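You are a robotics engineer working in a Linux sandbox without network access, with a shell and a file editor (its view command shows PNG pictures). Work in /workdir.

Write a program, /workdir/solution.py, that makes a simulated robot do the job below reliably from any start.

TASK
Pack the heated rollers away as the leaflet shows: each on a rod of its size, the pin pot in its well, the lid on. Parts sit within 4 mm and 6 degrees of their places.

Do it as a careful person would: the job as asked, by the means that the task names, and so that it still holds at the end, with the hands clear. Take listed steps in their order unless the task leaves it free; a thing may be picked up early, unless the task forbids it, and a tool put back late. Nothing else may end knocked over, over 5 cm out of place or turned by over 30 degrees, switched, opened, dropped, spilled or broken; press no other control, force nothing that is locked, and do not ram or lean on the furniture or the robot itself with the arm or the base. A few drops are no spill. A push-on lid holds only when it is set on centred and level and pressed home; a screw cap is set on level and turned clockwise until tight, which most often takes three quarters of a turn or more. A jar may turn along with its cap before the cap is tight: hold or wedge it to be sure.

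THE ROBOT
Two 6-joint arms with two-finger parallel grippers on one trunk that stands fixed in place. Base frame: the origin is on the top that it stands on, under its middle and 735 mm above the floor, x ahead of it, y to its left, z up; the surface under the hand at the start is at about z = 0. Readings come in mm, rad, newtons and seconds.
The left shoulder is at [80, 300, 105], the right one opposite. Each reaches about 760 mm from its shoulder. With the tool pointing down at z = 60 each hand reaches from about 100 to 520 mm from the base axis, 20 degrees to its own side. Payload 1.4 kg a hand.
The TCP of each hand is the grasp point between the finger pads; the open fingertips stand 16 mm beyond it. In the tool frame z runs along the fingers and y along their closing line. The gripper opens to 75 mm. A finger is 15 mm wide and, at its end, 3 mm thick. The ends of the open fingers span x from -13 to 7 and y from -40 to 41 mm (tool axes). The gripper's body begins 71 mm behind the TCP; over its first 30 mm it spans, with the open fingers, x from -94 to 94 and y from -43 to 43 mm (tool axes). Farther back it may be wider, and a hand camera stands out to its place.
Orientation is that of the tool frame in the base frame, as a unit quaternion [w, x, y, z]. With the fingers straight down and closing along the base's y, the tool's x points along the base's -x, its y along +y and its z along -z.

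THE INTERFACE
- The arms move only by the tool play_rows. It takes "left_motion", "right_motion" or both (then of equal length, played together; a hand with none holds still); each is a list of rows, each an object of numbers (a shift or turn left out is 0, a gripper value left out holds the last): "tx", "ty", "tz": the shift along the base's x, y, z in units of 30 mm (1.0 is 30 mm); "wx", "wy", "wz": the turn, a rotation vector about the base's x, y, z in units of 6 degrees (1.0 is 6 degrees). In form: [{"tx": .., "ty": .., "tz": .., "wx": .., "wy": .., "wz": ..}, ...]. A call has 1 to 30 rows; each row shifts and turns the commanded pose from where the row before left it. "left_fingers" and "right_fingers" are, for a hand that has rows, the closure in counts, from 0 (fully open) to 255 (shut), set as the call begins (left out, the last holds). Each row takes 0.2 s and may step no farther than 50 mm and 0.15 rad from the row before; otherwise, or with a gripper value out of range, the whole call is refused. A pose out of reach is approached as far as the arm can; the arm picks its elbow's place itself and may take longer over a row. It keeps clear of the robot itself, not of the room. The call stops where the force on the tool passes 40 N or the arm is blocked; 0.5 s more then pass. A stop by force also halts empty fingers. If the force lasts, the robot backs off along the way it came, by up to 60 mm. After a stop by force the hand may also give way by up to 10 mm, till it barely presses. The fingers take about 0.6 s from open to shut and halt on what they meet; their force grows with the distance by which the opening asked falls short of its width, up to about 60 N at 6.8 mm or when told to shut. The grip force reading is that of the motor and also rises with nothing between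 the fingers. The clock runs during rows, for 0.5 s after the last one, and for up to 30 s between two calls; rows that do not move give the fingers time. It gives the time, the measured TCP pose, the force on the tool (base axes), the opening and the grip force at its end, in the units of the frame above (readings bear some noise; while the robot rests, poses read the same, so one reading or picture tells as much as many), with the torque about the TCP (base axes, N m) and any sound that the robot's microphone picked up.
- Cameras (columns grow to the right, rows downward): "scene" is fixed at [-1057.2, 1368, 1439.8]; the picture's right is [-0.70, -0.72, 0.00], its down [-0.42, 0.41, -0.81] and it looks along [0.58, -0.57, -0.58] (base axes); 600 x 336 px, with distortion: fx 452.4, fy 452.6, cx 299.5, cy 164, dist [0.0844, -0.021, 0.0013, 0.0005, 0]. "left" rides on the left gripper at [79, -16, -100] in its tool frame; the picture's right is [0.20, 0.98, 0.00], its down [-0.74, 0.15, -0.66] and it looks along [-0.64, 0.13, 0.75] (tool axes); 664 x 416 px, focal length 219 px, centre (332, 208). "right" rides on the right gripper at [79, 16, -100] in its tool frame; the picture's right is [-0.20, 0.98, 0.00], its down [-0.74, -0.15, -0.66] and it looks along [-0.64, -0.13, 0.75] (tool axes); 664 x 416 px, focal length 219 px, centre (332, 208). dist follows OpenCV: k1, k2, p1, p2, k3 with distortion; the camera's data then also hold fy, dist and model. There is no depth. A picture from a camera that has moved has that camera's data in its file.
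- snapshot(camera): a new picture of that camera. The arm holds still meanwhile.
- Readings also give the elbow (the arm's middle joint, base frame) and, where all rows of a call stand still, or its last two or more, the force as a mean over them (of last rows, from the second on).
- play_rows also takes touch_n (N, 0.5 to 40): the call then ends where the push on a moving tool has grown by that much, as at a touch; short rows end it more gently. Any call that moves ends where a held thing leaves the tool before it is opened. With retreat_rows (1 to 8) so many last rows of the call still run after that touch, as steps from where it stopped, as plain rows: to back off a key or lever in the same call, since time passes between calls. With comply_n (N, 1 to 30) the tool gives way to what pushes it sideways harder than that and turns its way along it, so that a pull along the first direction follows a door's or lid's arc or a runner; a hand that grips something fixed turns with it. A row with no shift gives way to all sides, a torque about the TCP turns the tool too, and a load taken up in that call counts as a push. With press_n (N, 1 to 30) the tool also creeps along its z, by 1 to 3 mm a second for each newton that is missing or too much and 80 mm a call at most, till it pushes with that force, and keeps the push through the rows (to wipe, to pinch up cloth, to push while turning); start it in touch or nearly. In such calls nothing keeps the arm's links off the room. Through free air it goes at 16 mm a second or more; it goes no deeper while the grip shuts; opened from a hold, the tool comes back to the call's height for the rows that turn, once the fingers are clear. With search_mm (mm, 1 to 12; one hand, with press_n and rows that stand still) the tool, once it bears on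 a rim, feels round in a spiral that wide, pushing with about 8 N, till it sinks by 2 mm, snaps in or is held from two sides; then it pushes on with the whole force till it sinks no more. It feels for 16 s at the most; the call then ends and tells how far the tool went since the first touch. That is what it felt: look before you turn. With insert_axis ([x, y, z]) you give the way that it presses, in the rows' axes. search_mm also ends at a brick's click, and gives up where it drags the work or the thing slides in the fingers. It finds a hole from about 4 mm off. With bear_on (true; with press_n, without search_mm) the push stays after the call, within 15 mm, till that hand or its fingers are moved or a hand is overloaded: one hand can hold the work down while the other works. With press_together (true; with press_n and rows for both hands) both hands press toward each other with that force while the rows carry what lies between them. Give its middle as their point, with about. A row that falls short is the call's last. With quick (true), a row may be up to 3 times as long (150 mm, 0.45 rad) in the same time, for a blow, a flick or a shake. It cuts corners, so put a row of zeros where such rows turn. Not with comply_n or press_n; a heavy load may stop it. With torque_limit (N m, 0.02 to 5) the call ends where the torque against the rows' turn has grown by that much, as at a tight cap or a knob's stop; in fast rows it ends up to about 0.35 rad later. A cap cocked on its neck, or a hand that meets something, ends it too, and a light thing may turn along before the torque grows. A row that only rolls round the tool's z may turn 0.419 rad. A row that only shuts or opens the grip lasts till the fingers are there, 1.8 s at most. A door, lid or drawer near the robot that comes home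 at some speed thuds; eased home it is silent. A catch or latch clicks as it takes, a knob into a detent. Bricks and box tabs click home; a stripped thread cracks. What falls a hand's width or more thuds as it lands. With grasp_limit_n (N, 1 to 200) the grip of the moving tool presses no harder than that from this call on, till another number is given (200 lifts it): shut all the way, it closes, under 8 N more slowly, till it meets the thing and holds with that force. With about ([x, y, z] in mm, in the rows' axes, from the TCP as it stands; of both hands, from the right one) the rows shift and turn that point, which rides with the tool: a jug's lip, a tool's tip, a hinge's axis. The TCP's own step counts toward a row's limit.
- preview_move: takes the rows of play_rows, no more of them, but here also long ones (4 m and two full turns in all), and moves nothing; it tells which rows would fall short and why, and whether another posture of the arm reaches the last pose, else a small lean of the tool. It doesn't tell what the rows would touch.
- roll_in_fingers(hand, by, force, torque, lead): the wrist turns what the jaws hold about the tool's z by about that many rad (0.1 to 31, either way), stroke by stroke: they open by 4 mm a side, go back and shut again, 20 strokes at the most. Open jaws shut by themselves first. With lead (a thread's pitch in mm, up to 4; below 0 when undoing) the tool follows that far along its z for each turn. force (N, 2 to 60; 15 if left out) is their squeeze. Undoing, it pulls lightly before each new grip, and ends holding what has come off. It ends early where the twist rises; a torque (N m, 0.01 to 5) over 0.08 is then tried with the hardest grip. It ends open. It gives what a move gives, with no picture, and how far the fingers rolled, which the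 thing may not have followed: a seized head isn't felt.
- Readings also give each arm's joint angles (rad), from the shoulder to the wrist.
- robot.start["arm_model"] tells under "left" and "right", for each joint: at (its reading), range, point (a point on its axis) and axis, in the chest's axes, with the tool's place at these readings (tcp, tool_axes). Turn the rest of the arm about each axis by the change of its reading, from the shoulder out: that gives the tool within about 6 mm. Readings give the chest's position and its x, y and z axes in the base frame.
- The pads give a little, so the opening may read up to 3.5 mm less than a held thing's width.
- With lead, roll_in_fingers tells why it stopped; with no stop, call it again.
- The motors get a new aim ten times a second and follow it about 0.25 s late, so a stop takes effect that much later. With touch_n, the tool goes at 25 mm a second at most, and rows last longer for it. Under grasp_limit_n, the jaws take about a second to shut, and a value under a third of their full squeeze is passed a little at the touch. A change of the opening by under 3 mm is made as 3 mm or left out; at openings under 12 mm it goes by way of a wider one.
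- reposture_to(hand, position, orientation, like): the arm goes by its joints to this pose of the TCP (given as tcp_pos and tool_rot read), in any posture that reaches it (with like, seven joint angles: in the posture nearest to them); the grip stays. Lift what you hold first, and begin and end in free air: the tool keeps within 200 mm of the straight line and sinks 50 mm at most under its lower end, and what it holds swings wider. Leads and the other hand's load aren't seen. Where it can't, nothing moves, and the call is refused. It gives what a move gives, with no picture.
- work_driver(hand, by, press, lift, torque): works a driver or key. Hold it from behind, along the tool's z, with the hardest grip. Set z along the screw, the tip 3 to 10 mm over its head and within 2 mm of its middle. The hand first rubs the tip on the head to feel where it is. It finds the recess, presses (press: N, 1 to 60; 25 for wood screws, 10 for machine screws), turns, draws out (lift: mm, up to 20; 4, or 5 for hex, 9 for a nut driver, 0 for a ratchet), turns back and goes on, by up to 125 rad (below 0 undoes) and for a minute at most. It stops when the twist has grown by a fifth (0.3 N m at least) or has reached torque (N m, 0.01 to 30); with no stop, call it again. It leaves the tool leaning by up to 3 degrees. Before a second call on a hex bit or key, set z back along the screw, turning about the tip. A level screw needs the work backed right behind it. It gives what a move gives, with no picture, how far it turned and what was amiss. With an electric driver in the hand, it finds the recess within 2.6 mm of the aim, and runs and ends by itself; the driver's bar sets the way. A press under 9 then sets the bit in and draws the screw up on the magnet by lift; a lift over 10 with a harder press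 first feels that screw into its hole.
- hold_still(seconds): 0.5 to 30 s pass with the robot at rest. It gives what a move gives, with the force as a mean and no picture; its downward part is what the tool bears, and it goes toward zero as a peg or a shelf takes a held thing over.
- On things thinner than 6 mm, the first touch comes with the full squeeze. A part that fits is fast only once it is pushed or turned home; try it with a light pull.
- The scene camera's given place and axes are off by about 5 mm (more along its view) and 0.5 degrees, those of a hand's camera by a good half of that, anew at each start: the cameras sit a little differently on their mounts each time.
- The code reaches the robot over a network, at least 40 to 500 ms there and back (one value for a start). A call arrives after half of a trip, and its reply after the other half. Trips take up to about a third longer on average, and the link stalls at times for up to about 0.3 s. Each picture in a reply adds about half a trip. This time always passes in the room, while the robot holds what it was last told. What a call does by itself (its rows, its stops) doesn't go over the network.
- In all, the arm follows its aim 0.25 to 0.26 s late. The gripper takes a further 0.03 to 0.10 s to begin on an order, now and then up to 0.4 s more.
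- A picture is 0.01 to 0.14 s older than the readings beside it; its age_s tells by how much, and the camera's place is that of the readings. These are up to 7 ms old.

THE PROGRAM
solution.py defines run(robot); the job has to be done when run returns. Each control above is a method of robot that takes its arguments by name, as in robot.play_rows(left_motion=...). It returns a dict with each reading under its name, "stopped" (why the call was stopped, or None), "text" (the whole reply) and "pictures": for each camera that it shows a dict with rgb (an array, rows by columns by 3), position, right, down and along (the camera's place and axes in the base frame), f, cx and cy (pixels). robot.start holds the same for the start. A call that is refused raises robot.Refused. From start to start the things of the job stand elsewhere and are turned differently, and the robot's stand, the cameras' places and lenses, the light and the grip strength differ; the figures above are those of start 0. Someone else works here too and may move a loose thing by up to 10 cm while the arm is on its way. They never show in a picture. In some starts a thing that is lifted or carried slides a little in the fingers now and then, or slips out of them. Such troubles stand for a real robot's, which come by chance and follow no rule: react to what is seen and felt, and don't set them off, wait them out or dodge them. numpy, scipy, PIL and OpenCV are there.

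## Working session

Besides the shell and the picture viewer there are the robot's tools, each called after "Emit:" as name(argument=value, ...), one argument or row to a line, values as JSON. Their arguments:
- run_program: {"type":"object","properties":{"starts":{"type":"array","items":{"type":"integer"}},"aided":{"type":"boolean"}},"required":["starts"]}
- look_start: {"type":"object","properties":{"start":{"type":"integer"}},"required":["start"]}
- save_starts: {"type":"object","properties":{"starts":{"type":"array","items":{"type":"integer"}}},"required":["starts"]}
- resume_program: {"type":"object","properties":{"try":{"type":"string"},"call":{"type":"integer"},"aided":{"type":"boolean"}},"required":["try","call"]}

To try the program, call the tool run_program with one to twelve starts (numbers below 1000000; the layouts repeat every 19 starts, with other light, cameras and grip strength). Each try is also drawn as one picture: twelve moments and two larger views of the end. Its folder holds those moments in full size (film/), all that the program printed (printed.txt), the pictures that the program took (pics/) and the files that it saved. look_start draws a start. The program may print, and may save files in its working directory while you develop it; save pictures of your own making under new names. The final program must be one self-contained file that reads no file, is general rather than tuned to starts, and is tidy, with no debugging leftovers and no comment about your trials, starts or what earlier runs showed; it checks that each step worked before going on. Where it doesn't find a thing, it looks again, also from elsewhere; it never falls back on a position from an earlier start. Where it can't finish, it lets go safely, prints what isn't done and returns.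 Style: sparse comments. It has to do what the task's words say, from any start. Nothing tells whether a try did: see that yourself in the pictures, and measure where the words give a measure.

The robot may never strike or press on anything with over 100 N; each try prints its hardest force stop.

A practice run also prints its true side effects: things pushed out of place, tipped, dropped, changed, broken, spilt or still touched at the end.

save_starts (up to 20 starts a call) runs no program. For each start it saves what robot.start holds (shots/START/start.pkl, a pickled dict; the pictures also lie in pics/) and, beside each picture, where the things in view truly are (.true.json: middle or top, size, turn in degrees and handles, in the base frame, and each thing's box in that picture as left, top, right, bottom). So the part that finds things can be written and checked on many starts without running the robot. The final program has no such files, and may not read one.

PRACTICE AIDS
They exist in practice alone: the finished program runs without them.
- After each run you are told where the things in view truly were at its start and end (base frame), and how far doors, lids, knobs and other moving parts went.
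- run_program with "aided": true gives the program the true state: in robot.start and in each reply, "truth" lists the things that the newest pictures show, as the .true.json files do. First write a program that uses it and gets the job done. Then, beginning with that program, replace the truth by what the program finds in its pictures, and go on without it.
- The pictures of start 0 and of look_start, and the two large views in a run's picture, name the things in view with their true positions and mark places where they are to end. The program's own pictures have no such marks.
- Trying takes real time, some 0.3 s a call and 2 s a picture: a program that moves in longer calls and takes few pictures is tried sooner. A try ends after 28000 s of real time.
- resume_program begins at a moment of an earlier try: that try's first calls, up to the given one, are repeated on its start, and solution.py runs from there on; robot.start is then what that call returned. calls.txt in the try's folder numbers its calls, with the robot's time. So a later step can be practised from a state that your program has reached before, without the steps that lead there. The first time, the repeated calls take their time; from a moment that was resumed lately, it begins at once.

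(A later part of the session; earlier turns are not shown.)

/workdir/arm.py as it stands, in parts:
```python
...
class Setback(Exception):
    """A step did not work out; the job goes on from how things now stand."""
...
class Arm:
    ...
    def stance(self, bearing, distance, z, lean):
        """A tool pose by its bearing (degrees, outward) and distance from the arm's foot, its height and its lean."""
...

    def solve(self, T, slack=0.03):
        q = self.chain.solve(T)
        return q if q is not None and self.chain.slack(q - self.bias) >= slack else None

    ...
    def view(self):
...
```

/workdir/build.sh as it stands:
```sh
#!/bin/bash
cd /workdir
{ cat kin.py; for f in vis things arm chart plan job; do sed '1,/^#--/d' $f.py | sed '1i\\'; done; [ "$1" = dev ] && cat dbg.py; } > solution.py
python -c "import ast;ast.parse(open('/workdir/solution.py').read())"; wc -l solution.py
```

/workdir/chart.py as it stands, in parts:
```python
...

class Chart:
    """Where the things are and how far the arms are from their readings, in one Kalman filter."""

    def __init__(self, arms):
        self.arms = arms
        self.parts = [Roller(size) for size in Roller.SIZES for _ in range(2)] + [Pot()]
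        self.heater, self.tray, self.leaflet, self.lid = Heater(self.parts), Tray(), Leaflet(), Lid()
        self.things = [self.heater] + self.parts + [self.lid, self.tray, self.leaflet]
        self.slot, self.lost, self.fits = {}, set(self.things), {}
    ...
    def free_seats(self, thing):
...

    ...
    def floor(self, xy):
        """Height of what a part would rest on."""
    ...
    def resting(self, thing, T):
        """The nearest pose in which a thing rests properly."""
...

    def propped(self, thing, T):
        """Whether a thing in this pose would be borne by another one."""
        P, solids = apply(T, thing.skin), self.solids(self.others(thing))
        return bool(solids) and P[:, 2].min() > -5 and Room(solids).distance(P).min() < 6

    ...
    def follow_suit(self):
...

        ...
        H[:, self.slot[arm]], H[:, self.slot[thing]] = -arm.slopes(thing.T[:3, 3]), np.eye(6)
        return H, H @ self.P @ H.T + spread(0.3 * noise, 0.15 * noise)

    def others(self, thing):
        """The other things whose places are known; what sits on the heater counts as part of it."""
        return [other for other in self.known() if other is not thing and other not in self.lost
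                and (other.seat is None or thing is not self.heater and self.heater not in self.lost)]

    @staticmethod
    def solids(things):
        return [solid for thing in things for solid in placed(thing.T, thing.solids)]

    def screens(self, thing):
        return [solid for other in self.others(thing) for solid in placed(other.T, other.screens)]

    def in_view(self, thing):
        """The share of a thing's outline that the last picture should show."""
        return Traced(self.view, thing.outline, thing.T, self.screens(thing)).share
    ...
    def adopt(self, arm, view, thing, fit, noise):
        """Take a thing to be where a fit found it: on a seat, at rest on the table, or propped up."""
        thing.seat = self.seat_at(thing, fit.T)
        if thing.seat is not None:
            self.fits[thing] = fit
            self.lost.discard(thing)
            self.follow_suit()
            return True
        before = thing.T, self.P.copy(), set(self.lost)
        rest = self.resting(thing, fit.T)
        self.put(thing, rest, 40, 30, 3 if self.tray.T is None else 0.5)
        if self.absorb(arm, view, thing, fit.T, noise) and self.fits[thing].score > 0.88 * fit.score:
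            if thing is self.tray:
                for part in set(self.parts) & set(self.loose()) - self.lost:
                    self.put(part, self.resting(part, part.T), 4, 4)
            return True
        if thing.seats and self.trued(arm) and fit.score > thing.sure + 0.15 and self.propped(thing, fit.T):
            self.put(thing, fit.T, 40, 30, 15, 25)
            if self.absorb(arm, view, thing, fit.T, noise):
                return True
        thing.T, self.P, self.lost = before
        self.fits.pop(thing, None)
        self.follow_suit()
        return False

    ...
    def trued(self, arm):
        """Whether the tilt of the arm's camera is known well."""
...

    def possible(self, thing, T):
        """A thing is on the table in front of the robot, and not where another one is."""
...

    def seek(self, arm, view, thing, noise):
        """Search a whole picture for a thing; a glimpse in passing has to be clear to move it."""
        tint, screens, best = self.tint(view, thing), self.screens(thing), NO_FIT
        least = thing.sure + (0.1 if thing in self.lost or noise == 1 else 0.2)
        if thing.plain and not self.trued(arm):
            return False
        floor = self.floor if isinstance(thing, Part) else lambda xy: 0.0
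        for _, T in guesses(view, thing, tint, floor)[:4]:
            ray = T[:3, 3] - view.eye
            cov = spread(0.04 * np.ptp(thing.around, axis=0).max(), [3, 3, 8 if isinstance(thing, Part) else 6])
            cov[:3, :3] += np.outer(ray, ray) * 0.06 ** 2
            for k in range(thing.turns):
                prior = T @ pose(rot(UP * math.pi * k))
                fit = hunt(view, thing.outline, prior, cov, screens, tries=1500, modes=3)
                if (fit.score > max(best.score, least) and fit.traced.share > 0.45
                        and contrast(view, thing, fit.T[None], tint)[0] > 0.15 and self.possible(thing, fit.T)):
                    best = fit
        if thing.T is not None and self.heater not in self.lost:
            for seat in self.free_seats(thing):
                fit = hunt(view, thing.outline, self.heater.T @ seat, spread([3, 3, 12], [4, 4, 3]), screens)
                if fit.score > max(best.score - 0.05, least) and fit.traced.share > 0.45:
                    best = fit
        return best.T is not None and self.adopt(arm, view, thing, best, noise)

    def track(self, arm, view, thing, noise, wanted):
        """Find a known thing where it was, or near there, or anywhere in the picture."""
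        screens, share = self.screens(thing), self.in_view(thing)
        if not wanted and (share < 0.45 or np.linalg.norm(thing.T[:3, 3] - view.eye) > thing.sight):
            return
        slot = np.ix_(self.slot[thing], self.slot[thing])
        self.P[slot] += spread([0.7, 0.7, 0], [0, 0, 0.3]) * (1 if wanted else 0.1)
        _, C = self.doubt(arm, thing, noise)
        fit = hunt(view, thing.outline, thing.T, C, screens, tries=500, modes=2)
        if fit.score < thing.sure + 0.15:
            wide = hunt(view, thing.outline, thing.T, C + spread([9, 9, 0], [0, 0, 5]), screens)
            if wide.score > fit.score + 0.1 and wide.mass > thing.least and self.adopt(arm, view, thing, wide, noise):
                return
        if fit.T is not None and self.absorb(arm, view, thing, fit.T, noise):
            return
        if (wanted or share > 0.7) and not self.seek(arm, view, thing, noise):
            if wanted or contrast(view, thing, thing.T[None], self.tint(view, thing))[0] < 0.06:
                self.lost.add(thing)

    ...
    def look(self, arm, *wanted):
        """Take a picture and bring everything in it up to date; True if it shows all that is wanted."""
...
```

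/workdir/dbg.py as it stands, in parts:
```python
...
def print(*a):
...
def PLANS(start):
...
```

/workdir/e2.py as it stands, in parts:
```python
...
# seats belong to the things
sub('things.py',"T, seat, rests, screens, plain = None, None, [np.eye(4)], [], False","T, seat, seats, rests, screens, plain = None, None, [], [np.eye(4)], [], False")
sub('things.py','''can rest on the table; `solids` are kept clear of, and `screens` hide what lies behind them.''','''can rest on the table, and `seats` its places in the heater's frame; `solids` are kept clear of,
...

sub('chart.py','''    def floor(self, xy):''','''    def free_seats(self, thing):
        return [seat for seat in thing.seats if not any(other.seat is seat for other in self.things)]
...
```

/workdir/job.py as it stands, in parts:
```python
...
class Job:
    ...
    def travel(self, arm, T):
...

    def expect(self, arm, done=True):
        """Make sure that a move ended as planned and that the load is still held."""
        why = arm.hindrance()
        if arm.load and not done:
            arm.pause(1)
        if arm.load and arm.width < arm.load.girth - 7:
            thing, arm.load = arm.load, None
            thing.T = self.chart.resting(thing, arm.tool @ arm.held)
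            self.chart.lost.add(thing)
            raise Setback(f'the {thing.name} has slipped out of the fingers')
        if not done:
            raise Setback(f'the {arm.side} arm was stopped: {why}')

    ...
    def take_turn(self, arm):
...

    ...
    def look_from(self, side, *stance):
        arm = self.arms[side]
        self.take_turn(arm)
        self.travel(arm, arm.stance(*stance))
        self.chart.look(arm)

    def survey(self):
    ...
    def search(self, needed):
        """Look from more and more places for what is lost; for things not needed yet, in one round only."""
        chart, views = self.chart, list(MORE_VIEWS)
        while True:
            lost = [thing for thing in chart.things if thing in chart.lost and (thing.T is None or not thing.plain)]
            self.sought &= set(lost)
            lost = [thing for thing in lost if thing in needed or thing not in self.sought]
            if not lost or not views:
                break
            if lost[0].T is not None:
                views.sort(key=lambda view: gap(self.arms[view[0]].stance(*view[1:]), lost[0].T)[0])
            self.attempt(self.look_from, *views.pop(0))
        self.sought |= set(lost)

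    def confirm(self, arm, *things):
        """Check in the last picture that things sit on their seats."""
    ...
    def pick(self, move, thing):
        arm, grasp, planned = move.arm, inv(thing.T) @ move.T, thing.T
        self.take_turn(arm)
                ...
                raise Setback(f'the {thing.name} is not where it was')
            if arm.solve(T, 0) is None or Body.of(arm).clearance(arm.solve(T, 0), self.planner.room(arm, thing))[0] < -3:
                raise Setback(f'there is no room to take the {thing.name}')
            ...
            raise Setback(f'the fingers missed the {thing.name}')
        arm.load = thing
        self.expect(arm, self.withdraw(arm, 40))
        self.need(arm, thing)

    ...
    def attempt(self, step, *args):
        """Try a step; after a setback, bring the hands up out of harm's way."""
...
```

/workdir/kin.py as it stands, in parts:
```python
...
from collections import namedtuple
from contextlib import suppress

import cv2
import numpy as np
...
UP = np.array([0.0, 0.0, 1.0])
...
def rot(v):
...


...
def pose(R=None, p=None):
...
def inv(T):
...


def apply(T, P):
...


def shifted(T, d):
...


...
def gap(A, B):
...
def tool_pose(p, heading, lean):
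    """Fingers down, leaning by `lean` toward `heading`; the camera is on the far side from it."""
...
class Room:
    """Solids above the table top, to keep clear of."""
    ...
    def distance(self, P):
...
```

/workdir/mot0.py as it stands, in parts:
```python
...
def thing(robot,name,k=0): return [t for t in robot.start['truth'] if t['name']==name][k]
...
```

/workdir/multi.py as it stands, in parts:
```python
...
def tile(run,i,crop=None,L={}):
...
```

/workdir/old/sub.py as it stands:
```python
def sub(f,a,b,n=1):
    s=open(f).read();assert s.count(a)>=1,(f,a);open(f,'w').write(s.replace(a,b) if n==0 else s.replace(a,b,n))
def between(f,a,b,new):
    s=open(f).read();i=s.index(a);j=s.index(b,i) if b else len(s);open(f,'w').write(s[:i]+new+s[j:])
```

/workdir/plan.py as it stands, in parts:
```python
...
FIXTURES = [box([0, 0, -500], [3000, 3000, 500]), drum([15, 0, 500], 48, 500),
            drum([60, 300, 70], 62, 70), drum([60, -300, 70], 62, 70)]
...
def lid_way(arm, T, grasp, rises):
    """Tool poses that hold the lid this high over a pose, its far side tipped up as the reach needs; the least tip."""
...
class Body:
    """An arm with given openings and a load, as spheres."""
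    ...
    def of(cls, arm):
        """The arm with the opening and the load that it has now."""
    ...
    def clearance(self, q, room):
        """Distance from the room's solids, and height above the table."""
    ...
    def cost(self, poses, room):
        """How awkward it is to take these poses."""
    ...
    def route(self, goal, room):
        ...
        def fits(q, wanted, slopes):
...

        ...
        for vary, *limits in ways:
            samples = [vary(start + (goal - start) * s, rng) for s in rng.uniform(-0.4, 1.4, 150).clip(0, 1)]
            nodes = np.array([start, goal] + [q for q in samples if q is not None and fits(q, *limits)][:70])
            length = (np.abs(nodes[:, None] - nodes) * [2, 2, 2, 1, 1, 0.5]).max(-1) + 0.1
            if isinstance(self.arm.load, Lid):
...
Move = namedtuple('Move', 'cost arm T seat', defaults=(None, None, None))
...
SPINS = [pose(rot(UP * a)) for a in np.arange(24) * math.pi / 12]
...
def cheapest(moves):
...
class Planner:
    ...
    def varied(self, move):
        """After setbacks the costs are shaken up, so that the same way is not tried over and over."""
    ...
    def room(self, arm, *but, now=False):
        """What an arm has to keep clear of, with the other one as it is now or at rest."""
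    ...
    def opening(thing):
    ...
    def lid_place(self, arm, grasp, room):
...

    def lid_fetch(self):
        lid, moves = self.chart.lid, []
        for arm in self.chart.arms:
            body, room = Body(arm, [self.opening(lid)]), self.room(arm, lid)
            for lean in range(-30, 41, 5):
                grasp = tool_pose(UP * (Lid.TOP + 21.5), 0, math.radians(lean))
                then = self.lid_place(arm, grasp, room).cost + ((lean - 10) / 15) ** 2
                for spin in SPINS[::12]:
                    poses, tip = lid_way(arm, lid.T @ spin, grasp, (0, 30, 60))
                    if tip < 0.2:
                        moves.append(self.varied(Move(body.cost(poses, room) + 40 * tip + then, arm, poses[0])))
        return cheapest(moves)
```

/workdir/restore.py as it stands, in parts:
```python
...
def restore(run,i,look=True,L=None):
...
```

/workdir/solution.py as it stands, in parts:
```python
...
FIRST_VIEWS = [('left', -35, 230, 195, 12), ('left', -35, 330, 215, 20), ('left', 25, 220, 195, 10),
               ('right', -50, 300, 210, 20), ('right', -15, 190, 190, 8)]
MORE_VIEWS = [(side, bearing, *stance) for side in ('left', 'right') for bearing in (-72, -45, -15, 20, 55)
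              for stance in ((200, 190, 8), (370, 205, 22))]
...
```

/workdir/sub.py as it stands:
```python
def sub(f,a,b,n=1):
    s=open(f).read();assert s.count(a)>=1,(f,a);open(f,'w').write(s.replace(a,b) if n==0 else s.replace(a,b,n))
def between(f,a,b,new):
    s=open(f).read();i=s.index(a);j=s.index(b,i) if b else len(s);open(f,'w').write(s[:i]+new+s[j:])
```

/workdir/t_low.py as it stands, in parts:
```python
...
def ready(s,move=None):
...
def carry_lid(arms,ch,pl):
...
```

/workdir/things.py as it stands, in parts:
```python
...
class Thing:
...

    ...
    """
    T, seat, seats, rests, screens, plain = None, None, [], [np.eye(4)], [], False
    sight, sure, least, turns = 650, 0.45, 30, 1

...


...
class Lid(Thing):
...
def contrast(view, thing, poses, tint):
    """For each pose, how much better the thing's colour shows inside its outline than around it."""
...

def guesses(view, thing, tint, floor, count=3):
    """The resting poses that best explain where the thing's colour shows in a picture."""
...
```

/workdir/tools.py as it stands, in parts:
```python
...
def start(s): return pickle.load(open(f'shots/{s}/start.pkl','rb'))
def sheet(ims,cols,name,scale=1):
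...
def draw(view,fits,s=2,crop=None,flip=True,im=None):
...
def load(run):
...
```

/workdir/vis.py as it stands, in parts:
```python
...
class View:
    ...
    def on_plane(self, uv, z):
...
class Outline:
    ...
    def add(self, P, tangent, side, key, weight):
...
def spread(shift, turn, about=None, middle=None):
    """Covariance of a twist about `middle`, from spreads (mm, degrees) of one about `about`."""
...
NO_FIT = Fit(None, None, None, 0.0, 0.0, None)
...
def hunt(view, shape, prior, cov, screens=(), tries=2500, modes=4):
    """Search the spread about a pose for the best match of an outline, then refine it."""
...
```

```bash
cd /workdir && cat > e_.py <<'E'
from sub import *
between('things.py','def guesses(',None,'''def guesses(view, thing, tint, floor, askew=False):
    """The resting poses that best explain where the thing's colour shows in a picture; askew, those of a lid propped up."""
    rng = np.random.default_rng(0)
    size = np.ptp(thing.inside, axis=0).max()
    uv = np.argwhere(tint > 0.55)[:, ::-1]
    found = []
    for rest in thing.rests:
        xy = view.on_plane(uv, apply(rest, thing.inside)[:, 2].mean() + 50 * askew)[:, :2]
        xy = xy[(np.linalg.norm(xy - view.eye[:2], axis=1) < thing.sight) & (xy[:, 0] > 40)]
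        if len(xy) < 25:
            continue

        def poses(x):
            T = np.tile(np.eye(4), (len(x), 1, 1))
            T[:, :3, :3] = Rotation.from_euler('ZYX', x[:, 2:5]).as_matrix()
            T[:, :2, 3] = x[:, :2]
            T[:, 2, 3] = floor(x[:, :2]) + np.abs(T[:, 2, :2]) @ Lid.HALF + x[:, 5].clip(0, 106)
            return T @ rest

        n, loose = 6000 if size > 100 else 1500, np.array([1, 1, 1, askew, askew, askew])
        x = rng.normal([0, 0, 0, 0, 0, 10], [size / 6, size / 6, 9, 0.3, 0.4, 45], (n, 6)) * loose
        x[:, :2] += rng.choice(xy, n)
        for scale in (1.0, 0.8, 0.6, 0.4, 0.3) if askew else (1.0, 0.4):
            best = x[np.argsort(-contrast(view, thing, poses(x), tint))[:n // 30]]
            x = np.repeat(best, 12, 0)
            x = np.vstack([best, x + rng.normal(0, [size / 16, size / 16, 0.15, 0.1, 0.15, 10], x.shape) * scale * loose])
        T = poses(x)
        value, picked = contrast(view, thing, T, tint), []
        for i in np.argsort(-value):
            if value[i] < 0.15 or len(picked) == 3:
                break
            if all(np.linalg.norm(x[i, :2] - x[j, :2]) > size / (8 if askew else 2) for j in picked):
                picked.append(i)
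        found += [(value[i], T[i]) for i in picked]
    return sorted(found, key=lambda guess: -guess[0])
''')
E
python e_.py; cat > t_askew.py <<'E'
from restore import *
import sys,time
run=sys.argv[1];L=load('runs/'+run);ims=[]
for i in map(int,sys.argv[2:]):
    job,arm=restore('runs/'+run,i,False,L);c=job.chart;lid=c.lid
    tr=[t for t in L[i]['truth'] if t['name']=='roller heater lid']
    c.lost.add(lid);seek=Chart.seek;Chart.seek=lambda *a:False;c.look(arm);Chart.seek=seek;view=c.view
    tint=c.tint(view,lid);t=time.time();G=guesses(view,lid,tint,lambda xy:0.0,True);fits=[]
    for v,T in G:
        ray=T[:3,3]-view.eye;cov=spread(10,[7,7,6]);cov[:3,:3]+=np.outer(ray,ray)*.06**2
        f=hunt(view,lid.outline,T,cov,c.screens(lid),tries=3000,modes=3);fits.append(f)
        d=lambda T:'%s %.0f'%(apply(T,[0,0,53]).round(),np.degrees(np.arccos(T[2,2])))
        print(i,'%.2f'%v,d(T),'->',f.T is not None and ('%.2f %.2f'%(f.score,f.traced.share),d(f.T),c.possible(lid,f.T),c.propped(lid,f.T)),tr and (tr[0]['centre'],tr[0]['tilt']),'%.1fs'%(time.time()-t))
    if fits:
        im=(view.rgb*255).astype(np.uint8);im[np.nan_to_num(tint)>.55,2]=255
        ims.append(draw(view,[max(fits,key=lambda f:f.score)],1,im=im))
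sheet(ims,3,'v/a.png',.8)
E
python t_askew.py 020_start0 $(seq 92 103)
```

```text
92 0.34 [468. 231. 135.] 47 -> ('0.28 0.69', '[470. 221. 108.] 42', np.False_, np.False_) ([350.0, 309.0, 101.0], 29) 0.3s
92 0.33 [452. 182. 143.] 40 -> ('0.22 0.66', '[464. 189. 137.] 40', np.True_, np.True_) ([350.0, 309.0, 101.0], 29) 0.4s
92 0.32 [337. 326. 104.] 43 -> ('0.29 0.42', '[348. 326. 107.] 44', np.True_, np.True_) ([350.0, 309.0, 101.0], 29) 0.5s
93 0.28 [399. 286.  75.] 16 -> ('0.59 0.19', '[404. 283.  53.] 14', np.False_, np.False_) ([350.0, 309.0, 101.0], 29) 0.2s
93 0.24 [388. 278. 124.] 37 -> ('0.67 0.25', '[388. 274. 116.] 40', np.False_, np.False_) ([350.0, 309.0, 101.0], 29) 0.3s
93 0.23 [430. 240. 117.] 32 -> ('0.25 0.24', '[424. 237. 107.] 28', np.False_, np.True_) ([350.0, 309.0, 101.0], 29) 0.4s
94 0.45 [350. 299. 102.] 42 -> ('0.41 0.82', '[346. 304. 103.] 41', np.False_, np.True_) ([350.0, 309.0, 101.0], 29) 0.3s
94 0.39 [323. 280.  88.] 47 -> ('0.20 0.68', '[332. 298.  85.] 42', np.False_, np.False_) ([350.0, 309.0, 101.0], 29) 0.4s
94 0.33 [339. 270. 111.] 42 -> ('0.36 0.82', '[341. 301. 107.] 46', np.True_, np.True_) ([350.0, 309.0, 101.0], 29) 0.5s
95 0.38 [352. 306.  75.] 12 -> ('0.29 0.93', '[347. 299.  74.] 17', np.False_, np.False_) ([350.0, 309.0, 101.0], 29) 0.3s
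95 0.32 [348. 313.  97.] 26 -> ('0.60 0.94', '[352. 309. 101.] 29', np.True_, np.True_) ([350.0, 309.0, 101.0], 29) 0.4s
96 0.37 [366. 315.  90.] 39 -> ('0.35 0.76', '[348. 304. 103.] 38', np.False_, np.True_) ([350.0, 309.0, 101.0], 29) 0.3s
96 0.36 [310. 347.  88.] 35 -> ('0.22 0.50', '[313. 338.  98.] 31', np.False_, np.True_) ([350.0, 309.0, 101.0], 29) 0.4s
96 0.35 [265. 369.  99.] 36 -> ('0.27 0.29', '[250. 359. 128.] 32', np.True_, np.True_) ([350.0, 309.0, 101.0], 29) 0.4s
97 0.32 [362. 280. 105.] 47 -> ('0.33 0.26', '[362. 289. 109.] 50', np.False_, np.True_) ([350.0, 309.0, 101.0], 29) 0.2s
97 0.30 [320. 297. 150.] 30 -> ('0.36 0.09', '[323. 297. 150.] 29', np.False_, np.True_) ([350.0, 309.0, 101.0], 29) 0.3s
97 0.30 [245. 245. 177.] 41 -> False ([350.0, 309.0, 101.0], 29) 0.3s
98 0.22 [423. 315.  81.] 11 -> ('0.17 0.20', '[417. 295.  90.] 13', np.False_, np.True_) ([350.0, 309.0, 101.0], 29) 0.2s
98 0.20 [394. 306.  81.] 7 -> ('0.10 0.17', '[395. 306.  59.] 13', np.False_, np.False_) ([350.0, 309.0, 101.0], 29) 0.3s
98 0.19 [386. 256.  95.] 19 -> ('0.27 0.22', '[392. 261.  94.] 22', np.False_, np.True_) ([350.0, 309.0, 101.0], 29) 0.3s
101 0.43 [343. 372.  94.] 19 -> ('0.17 0.71', '[344. 347.  96.] 24', np.True_, np.False_) ([350.0, 309.0, 101.0], 29) 0.3s
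101 0.43 [301. 386.  92.] 18 -> ('0.26 0.64', '[305. 381.  89.] 22', np.True_, np.False_) ([350.0, 309.0, 101.0], 29) 0.4s
101 0.38 [326. 398.  87.] 18 -> ('0.33 0.69', '[326. 392.  85.] 24', np.False_, np.False_) ([350.0, 309.0, 101.0], 29) 0.5s
102 0.41 [355. 404.  89.] 16 -> ('0.26 0.83', '[350. 438.  56.] 20', np.True_, np.False_) ([350.0, 309.0, 101.0], 29) 0.3s
102 0.38 [303. 399.  88.] 17 -> ('0.29 0.96', '[325. 391.  92.] 16', np.False_, np.True_) ([350.0, 309.0, 101.0], 29) 0.4s
102 0.37 [335. 383.  95.] 16 -> ('0.32 0.95', '[318. 328. 106.] 24', np.True_, np.True_) ([350.0, 309.0, 101.0], 29) 0.5s
```

View /workdir/v/a.png

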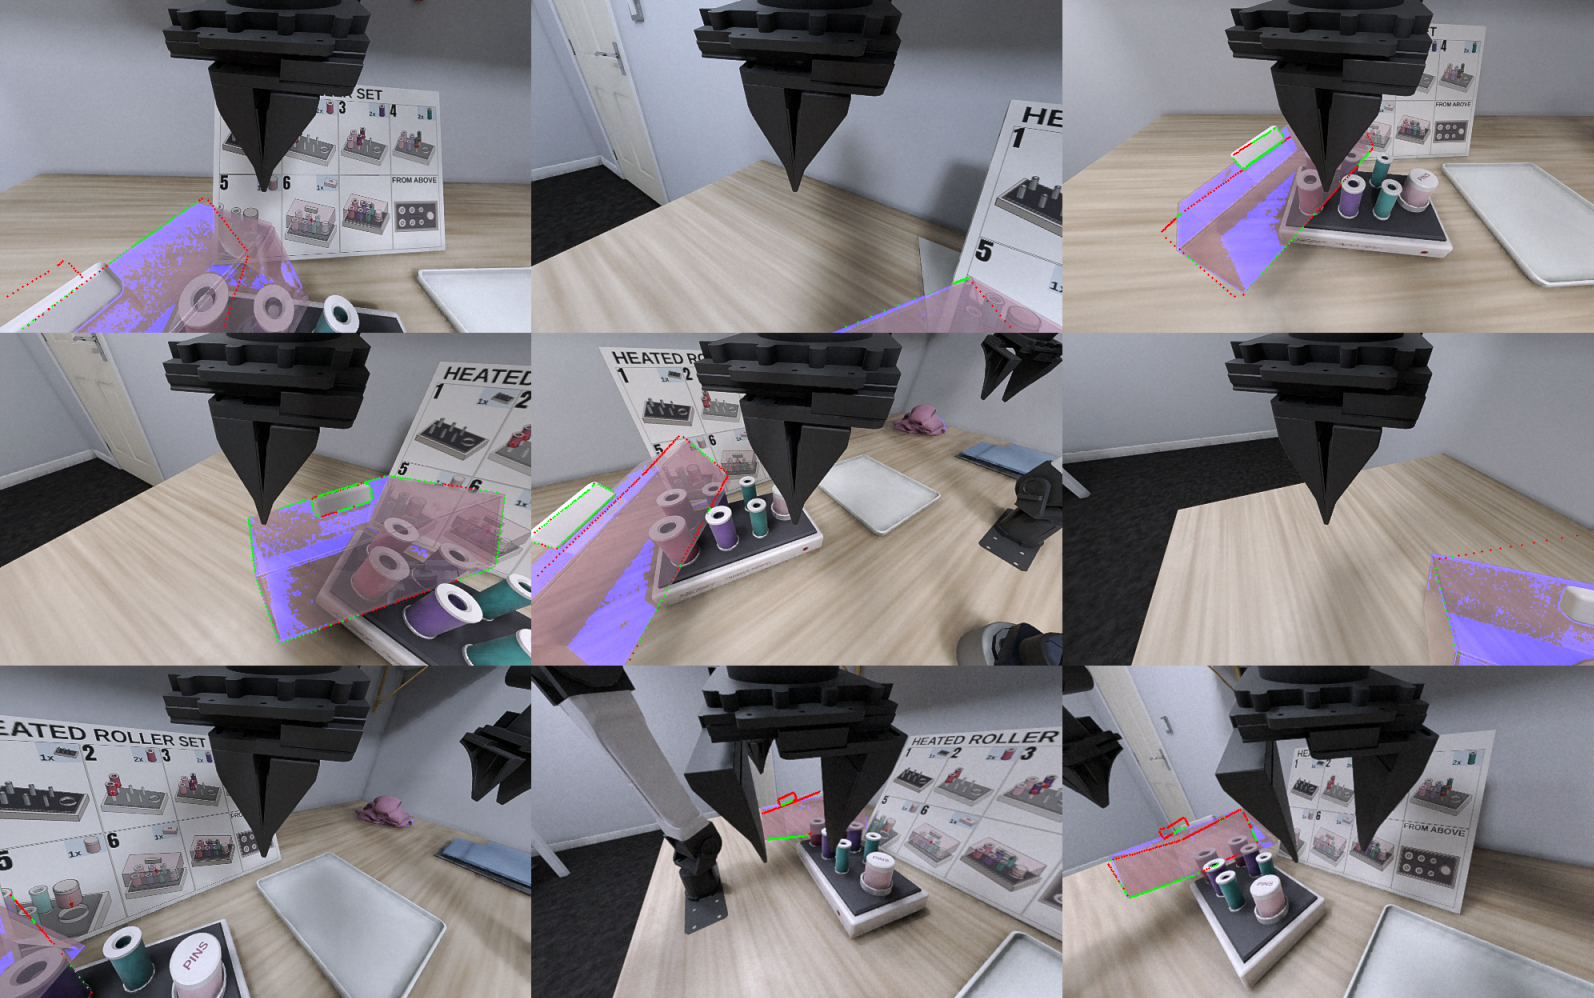

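```bash
cd /workdir && cat > t_askew.py <<'E'
from restore import *
import sys,time
POW,ROUNDS,TRIES=float(sys.argv[1]),int(sys.argv[2]),int(sys.argv[3])
for a in sys.argv[4:]:
  run,lo,hi=a.split(':');L=load('runs/'+run);out=[];t0=time.time()
  for i in range(int(lo),int(hi)):
    job,arm=restore('runs/'+run,i,False,L);c=job.chart;lid=c.lid
    tr=[t for t in L[i]['truth'] if t['name']=='roller heater lid']
    c.lost.add(lid);seek=Chart.seek;Chart.seek=lambda *a:False;c.look(arm);Chart.seek=seek;view=c.view
    tint=c.tint(view,lid)**POW;G=guesses(view,lid,tint,lambda xy:0.0,True);fits=[]
    for v,T in G:
        best=NO_FIT
        for k in range(ROUNDS):
            ray=T[:3,3]-view.eye;cov=spread(10,[7,7,6]);cov[:3,:3]+=np.outer(ray,ray)*.06**2
            f=hunt(view,lid.outline,T,cov,c.screens(lid),tries=TRIES,modes=3)
            if f.score<=best.score: break
            best,T=f,f.T
        if best.T is not None and best.traced.share>.45: fits.append(best)
    if fits and tr:
        f=max(fits,key=lambda f:f.score)
        out.append('%d:%.2f/%.0f%s'%(i,f.score,np.linalg.norm(apply(f.T,[0,0,53])-tr[0]['centre']),'' if c.possible(lid,f.T) and c.propped(lid,f.T) else 'x'))
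  print(sys.argv[1:4],run,*out,'%.0fs'%(time.time()-t0))
E
for p in 1 0.4; do (python t_askew.py $p 4 3000 020_start0:92:112; python t_askew.py $p 4 10000 020_start0:92:112) & done; wait;  python t_askew.py 0.2 4 6000 020_start0:92:112
```

```text
['1', '4', '3000'] 020_start0 92:0.52/158x 94:0.65/2 95:0.60/2 96:0.38/4x 101:0.37/129x 102:0.42/85 105:0.44/88 109:0.15/1095x 22s
['0.4', '4', '3000'] 020_start0 92:0.31/185x 94:0.65/2 95:0.60/2 96:0.55/1 97:0.55/43x 98:0.15/221x 101:0.34/42x 102:0.42/85 105:0.49/26x 109:0.19/1061x 24s
['1', '4', '10000'] 020_start0 92:0.47/146x 94:0.65/2 95:0.60/2 96:0.55/1 101:0.37/128x 102:0.45/19 105:0.48/122x 107:0.44/75x 109:0.19/1063x 32s
['0.4', '4', '10000'] 020_start0 92:0.32/78x 94:0.65/2 95:0.60/2 96:0.55/1 97:0.49/58x 101:0.34/42x 102:0.41/84 105:0.48/122x 109:0.25/981x 111:0.17/1067x 34s
['0.2', '4', '6000'] 020_start0 92:0.26/163x 94:0.65/2 95:0.33/5x 96:0.55/1 98:0.37/179x 101:0.34/55x 102:0.45/19 104:0.21/358x 105:0.45/72x 109:0.16/1174x 111:0.15/958x 27s
```

```bash
cd /workdir && cat > e_.py <<'E'
from sub import *
between('chart.py','    def seek(','    def track(','''    def askew(self, view, tint):
        """The best fit of a lid that has come to lean on something."""
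        lid, best = self.lid, NO_FIT
        for _, T in guesses(view, lid, tint ** 0.4, lambda xy: 0.0, askew=True):
            fit = NO_FIT
            for _ in range(4):
                other = hunt(view, lid.outline, T, sighted(view, T, 10, [7, 7, 6]), self.screens(lid), tries=6000, modes=3)
                if other.score <= fit.score:
                    break
                fit, T = other, other.T
            if fit.score > best.score and fit.traced.share > 0.45 and self.possible(lid, T) and self.propped(lid, T):
                best = fit
        return best

    def seek(self, arm, view, thing, noise):
        """Search a whole picture for a thing; a glimpse in passing has to be clear to move it."""
        tint, screens, best = self.tint(view, thing), self.screens(thing), NO_FIT
        least = thing.sure + (0.1 if thing in self.lost or noise == 1 else 0.2)
        if thing.plain and not self.trued(arm):
            return False
        floor = self.floor if isinstance(thing, Part) else lambda xy: 0.0
        for _, T in guesses(view, thing, tint, floor)[:4]:
            cov = sighted(view, T, 0.04 * np.ptp(thing.around, axis=0).max(), [3, 3, 8 if isinstance(thing, Part) else 6])
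            for k in range(thing.turns):
                prior = T @ pose(rot(UP * math.pi * k))
                fit = hunt(view, thing.outline, prior, cov, screens, tries=1500, modes=3)
                if (fit.score > max(best.score, least) and fit.traced.share > 0.45
                        and contrast(view, thing, fit.T[None], tint)[0] > 0.15 and self.possible(thing, fit.T)):
                    best = fit
        if thing is self.lid and thing in self.fallen:
            fit = self.askew(view, tint)
            best = fit if fit.score > max(best.score + 0.03, least) else best
        if thing.T is not None and self.heater not in self.lost:
            for seat in self.free_seats(thing):
                fit = hunt(view, thing.outline, self.heater.T @ seat, spread([3, 3, 12], [4, 4, 3]), screens)
                if fit.score > max(best.score - 0.05, least) and fit.traced.share > 0.45:
                    best = fit
        return best.T is not None and self.adopt(arm, view, thing, best, noise)

''')
sub('chart.py',"if thing is self.lid and thing in self.fallen:","if thing is self.lid and thing.handled:")
sub('chart.py',"fit.score > thing.sure + 0.15 and self.propped","fit.score > thing.sure + 0.1 and self.propped")
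sub('chart.py','''class Chart:''','''def sighted(view, T, shift, turn):
    """The spread of a pose guessed from one picture: widest along the line of sight."""
    cov, ray = spread(shift, turn), T[:3, 3] - view.eye
    cov[:3, :3] += np.outer(ray, ray) * 0.06 ** 2
    return cov


class Chart:''')
sub('things.py',"T, seat, seats, rests, screens, plain = None, None, [], [np.eye(4)], [], False","T, seat, handled = None, None, False\n    seats, rests, screens, plain = [], [np.eye(4)], [], False")
sub('job.py',"""        arm.load = thing
""","""        arm.load, thing.handled = thing, True
""")
sub('chart.py','''    def propped(''','''    def drop(self, arm):
        """Count an arm's load as lost, somewhere below the hand; a lid may have caught on the heater."""
        thing, arm.load = arm.load, None
        thing.T = self.resting(thing, arm.tool @ arm.held)
        if thing is self.lid:
            thing.T[2, 3] = 2 * self.floor(apply(thing.T, thing.skin)[:, :2]).max()
        self.lost.add(thing)

    def propped(''')
sub('job.py','''            thing, arm.load = arm.load, None
            thing.T = self.chart.resting(thing, arm.tool @ arm.held)
            self.chart.lost.add(thing)
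            raise Setback(f'the {thing.name} has slipped out of the fingers')''','''            name = arm.load.name
            self.chart.drop(arm)
            raise Setback(f'the {name} has slipped out of the fingers')''')
sub('job.py','''        self.take_turn(arm)
        self.travel(arm, arm.stance(*stance))
        self.chart.look(arm)
''','''        T = arm.stance(*stance)
        self.take_turn(arm)
        if self.planner.clearance(arm, T) > 5:
            self.travel(arm, T)
            self.chart.look(arm)
''')
sub('job.py',"if arm.solve(T, 0) is None or Body.of(arm).clearance(arm.solve(T, 0), self.planner.room(arm, thing))[0] < -3:","if self.planner.clearance(arm, T, thing) < -3:")
sub('plan.py','''    @staticmethod
    def grasp(''','''    def clearance(self, arm, T, *but):
        """The room that an arm would have at a tool pose."""
        q = arm.solve(T, 0)
        return -math.inf if q is None else Body.of(arm).clearance(q, self.room(arm, *but))[0]

    @staticmethod
    def grasp(''')
sub('job.py','''            if not lost or not views:
                break
            if lost[0].T is not None:
                views.sort(key=lambda view: gap(self.arms[view[0]].stance(*view[1:]), lost[0].T)[0])
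            self.attempt(self.look_from, *views.pop(0))
        self.sought |= set(lost)
''','''            if not lost or not views:
                break
            if lost[0].T is not None:
                views.sort(key=lambda view: np.linalg.norm(self.arms[view[0]].ahead(*view[1:]) - lost[0].T[:2, 3]))
            self.attempt(self.look_from, *views.pop(0))
        self.sought |= set(lost)
        self.setbacks += 2 * bool(set(lost) & set(needed))
''')
sub('arm.py','''    def solve(''','''    def ahead(self, bearing, distance, z, lean):
        """The place on the table that is best seen from a stance."""
        return self.stance(bearing, distance + 3 * lean + 30, z, lean)[:2, 3]

    def solve(''')
sub('plan.py','''            samples = [vary(start + (goal - start) * s, rng) for s in rng.uniform(-0.4, 1.4, 150).clip(0, 1)]
            nodes = np.array([start, goal] + [q for q in samples if q is not None and fits(q, *limits)][:70])
''','''            samples = (vary(start + (goal - start) * s, rng) for s in rng.uniform(-0.4, 1.4, 150).clip(0, 1))
            nodes = np.array([start, goal, *islice((q for q in samples if q is not None and fits(q, *limits)), 70)])
''')
sub('kin.py','from contextlib import suppress\n','from contextlib import suppress\nfrom itertools import islice\n')
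E
python e_.py; cat > t_rand.py <<'E'
from t_low import *
import sys
rng=np.random.default_rng(int(sys.argv[1]));bad=0
for k in range(int(sys.argv[2])):
    s=rng.integers(19);info={}
    def move(ch):
        T0,H0=ch.lid.T,ch.heater.T
        for _ in range(100):
            ch.heater.T=shifted(H0@pose(rot(UP*rng.uniform(-3.2,3.2))),[*rng.uniform(-20,20,2),0]);ch.follow_suit()
            a=rng.uniform(0,7);T=shifted(T0@pose(rot(UP*rng.uniform(-3.2,3.2))),rng.uniform(50,100)*np.array([np.cos(a),np.sin(a),0]))
            if Room(FIXTURES[1:]+ch.solids([ch.heater,ch.leaflet,ch.tray])).distance(apply(T,Lid.skin)).min()>15: break
        ch.lid.T=T
    arms,ch,pl=ready(s,move);m=pl.lid_fetch()
    d='' if m.arm is None else 'cost %.0f off %.0f'%(m.cost,np.linalg.norm(apply(inv(ch.lid.T),m.T[:3,3])-UP*103.2))
    yaw=lambda T:np.degrees(np.arctan2(T[1,0],T[0,0]))%180
    desc=' heater %d %d %d lid %d %d %d'%(*ch.heater.T[:2,3],yaw(ch.heater.T),*ch.lid.T[:2,3],yaw(ch.lid.T))
    r=carry_lid(arms,ch,pl)
    if r.startswith('NO') or m.cost>12 or not d.endswith(' 0') or max(int(x.split('/')[0]) for x in r.split()[3:])>190: print(s,desc,d,r[:12],max([int(x.split('/')[0]) for x in r.split()[3:]],default=0))
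E
(timeout 570 python t_rand.py 1 70 > v/r1.txt & timeout 570 python t_rand.py 2 70 > v/r2.txt; wait); cat v/r1.txt v/r2.txt
```

```text
(no output)
```

```bash
cd /workdir && echo "print('done')" >> t_rand.py && time (timeout 560 python -u t_rand.py 1 45 > v/r1.txt 2>&1 & timeout 560 python -u t_rand.py 2 45 > v/r2.txt 2>&1; wait); cat v/r1.txt v/r2.txt
```

```text
done
done
real	3m43.399s
user	7m2.714s
sys	0m2.386s
```

```bash
cd /workdir && cat > e_.py <<'E'
from sub import *
between('plan.py',"    def lid_fetch(",None,'''    def lid_fetch(self):
        lid, moves = self.chart.lid, []
        for arm in self.chart.arms:
            body, room = Body(arm, [self.opening(lid)]), self.room(arm, lid)
            for lean in range(-30, 41, 5):
                grasp = tool_pose(UP * (Lid.TOP + 21.5), 0, math.radians(lean))
                then = self.lid_place(arm, grasp, room).cost + ((lean - 10) / 15) ** 2
                for T in (lid.T @ spin for spin in SPINS[::12]):
                    poses, tip = lid_way(arm, T, grasp, (0, 30, 60))
                    poses[0] = pose(poses[0][:3, :3], apply(T, grasp[:3, 3]))
                    if tip < 0.2 + math.acos(min(T[2, 2], 1)):
                        moves.append(self.varied(Move(body.cost(poses, room) + 40 * tip + then, arm, poses[0])))
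        return cheapest(moves)
''')
sub('t_rand.py',"    if r.startswith('NO')","    if k<4 or r.startswith('NO')")
E
python e_.py; python -u t_rand.py 3 5; cat > e_.py <<'E'
from restore import *
from t_low import carry_lid
import time
L=load('runs/020_start0')
for i in (94,95,96,101,102):
    job,arm=restore('runs/020_start0',i,False,L);c=job.chart;c.lid.handled=True;t=time.time();c.look(arm)
    print(i,c.lid in c.lost,apply(c.lid.T,[0,0,53]),c.lid.T[:3,2],'%.1fs'%(time.time()-t))
    if c.lid not in c.lost:
        m=job.planner.lid_fetch();print(m.cost,m.T if m.T is None else (inv(c.lid.T)@m.T)[:3]);print(carry_lid(c.arms,c,job.planner))
E
python e_.py
```

```text
15  heater 331 133 156 lid 389 489 109 cost 5 off 0 l n34 3.3s 2 139
1  heater 315 123 46 lid 191 494 63 cost 4 off 0 l n27 1.8s 2 144
12  heater 375 66 63 lid 352 350 42 cost 4 off 0 l n40 2.5s 2 143
11  heater 261 16 26 lid 266 412 141 cost 5 off 0 l n28 5.6s 2 138
done
94 False [352.41 308.75 100.67] [0.18 0.45 0.87] 2.2s
9.073888672416638 [[ -0.82  -0.     0.57   0.  ]
 [ -0.     1.    -0.     0.  ]
 [ -0.57   0.    -0.82 103.2 ]]
l n22 0.3s 47/32* 47/27* 67/23* 81/15* 98/7* 117/4* 139/11* 137/11* 133/11* 129/11* 124/11*
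95 False [351.74 308.92 100.65] [0.18 0.45 0.87] 2.6s
9.113966934336851 [[  0.82  -0.    -0.57   0.  ]
 [ -0.    -1.    -0.     0.  ]
 [ -0.57  -0.    -0.82 103.2 ]]
l n24 0.4s 47/30* 51/22* 72/19* 89/10* 113/2* 126/0* 126/0* 126/0* 125/2* 124/5* 123/7* 122/10*
96 False [351.11 308.63 101.57] [0.19 0.44 0.88] 2.3s
9.207320335454739 [[ -0.87  -0.     0.5    0.  ]
 [  0.01   1.     0.02   0.  ]
 [ -0.5    0.02  -0.87 103.2 ]]
l n18 0.3s 44/26* 51/20* 76/20* 90/12* 109/4* 130/2* 123/3* 120/5* 117/6*
101 True [416.11 304.97  53.  ] [ 0. -0.  1.] 2.4s
102 True [416.13 304.88  53.  ] [ 0. -0.  1.] 1.9s
```

```bash
cd /workdir && cat > e_.py <<'E'
from sub import *
between('dbg.py','TESTS={','def PLANS',"""TESTS={0:[['lid','cover travel',1,0.4]],1:[['lid','cover travel',1,0.55]],2:[['lid','cover travel',1,0.7]],
 4:[['lid','cover travel',1,0.8]],8:[['lid','cover travel',1,0.7]],9:[['lid','cover travel',1,0.6]]}
""")
E
python e_.py; ./build.sh dev && python -c "
import solution,tools
for s in (0,1,2,3): print(solution.PLANS(tools.start(s)))"; python - <<'E'
from restore import *
L=load('runs/020_start6')
job,arm=restore('runs/020_start6',85,True,L);c=job.chart;print(arm.load);c.drop(arm);print(c.lid.T[:3,3])
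for v in FIRST_VIEWS+MORE_VIEWS: print(v,'%.0f'%job.planner.clearance(job.arms[v[0]],job.arms[v[0]].stance(*v[1:])),end='; ')
E
```

```text
2001 solution.py
[['lid', 'cover travel', 1, 0.4]]
[['lid', 'cover travel', 1, 0.55]]
[['lid', 'cover travel', 1, 0.7]]
[]
<things.Lid object at 0x7f4476a67e00>
[304.98 378.9    0.  ]
('left', -35, 230, 195, 12) 91; ('left', -35, 330, 215, 20) 93; ('left', 25, 220, 195, 10) 74; ('right', -50, 300, 210, 20) 132; ('right', -15, 190, 190, 8) 119; ('left', -72, 200, 190, 8) 36; ('left', -72, 370, 205, 22) 41; ('left', -45, 200, 190, 8) 106; ('left', -45, 370, 205, 22) 82; ('left', -15, 200, 190, 8) 107; ('left', -15, 370, 205, 22) 111; ('left', 20, 200, 190, 8) 73; ('left', 20, 370, 205, 22) 110; ('left', 55, 200, 190, 8) 95; ('left', 55, 370, 205, 22) 140; ('right', -72, 200, 190, 8) 28; ('right', -72, 370, 205, 22) 41; ('right', -45, 200, 190, 8) 122; ('right', -45, 370, 205, 22) 104; ('right', -15, 200, 190, 8) 122; ('right', -15, 370, 205, 22) 169; ('right', 20, 200, 190, 8) 122; ('right', 20, 370, 205, 22) 172; ('right', 55, 200, 190, 8) 122; ('right', 55, 370, 205, 22) 175; 
```

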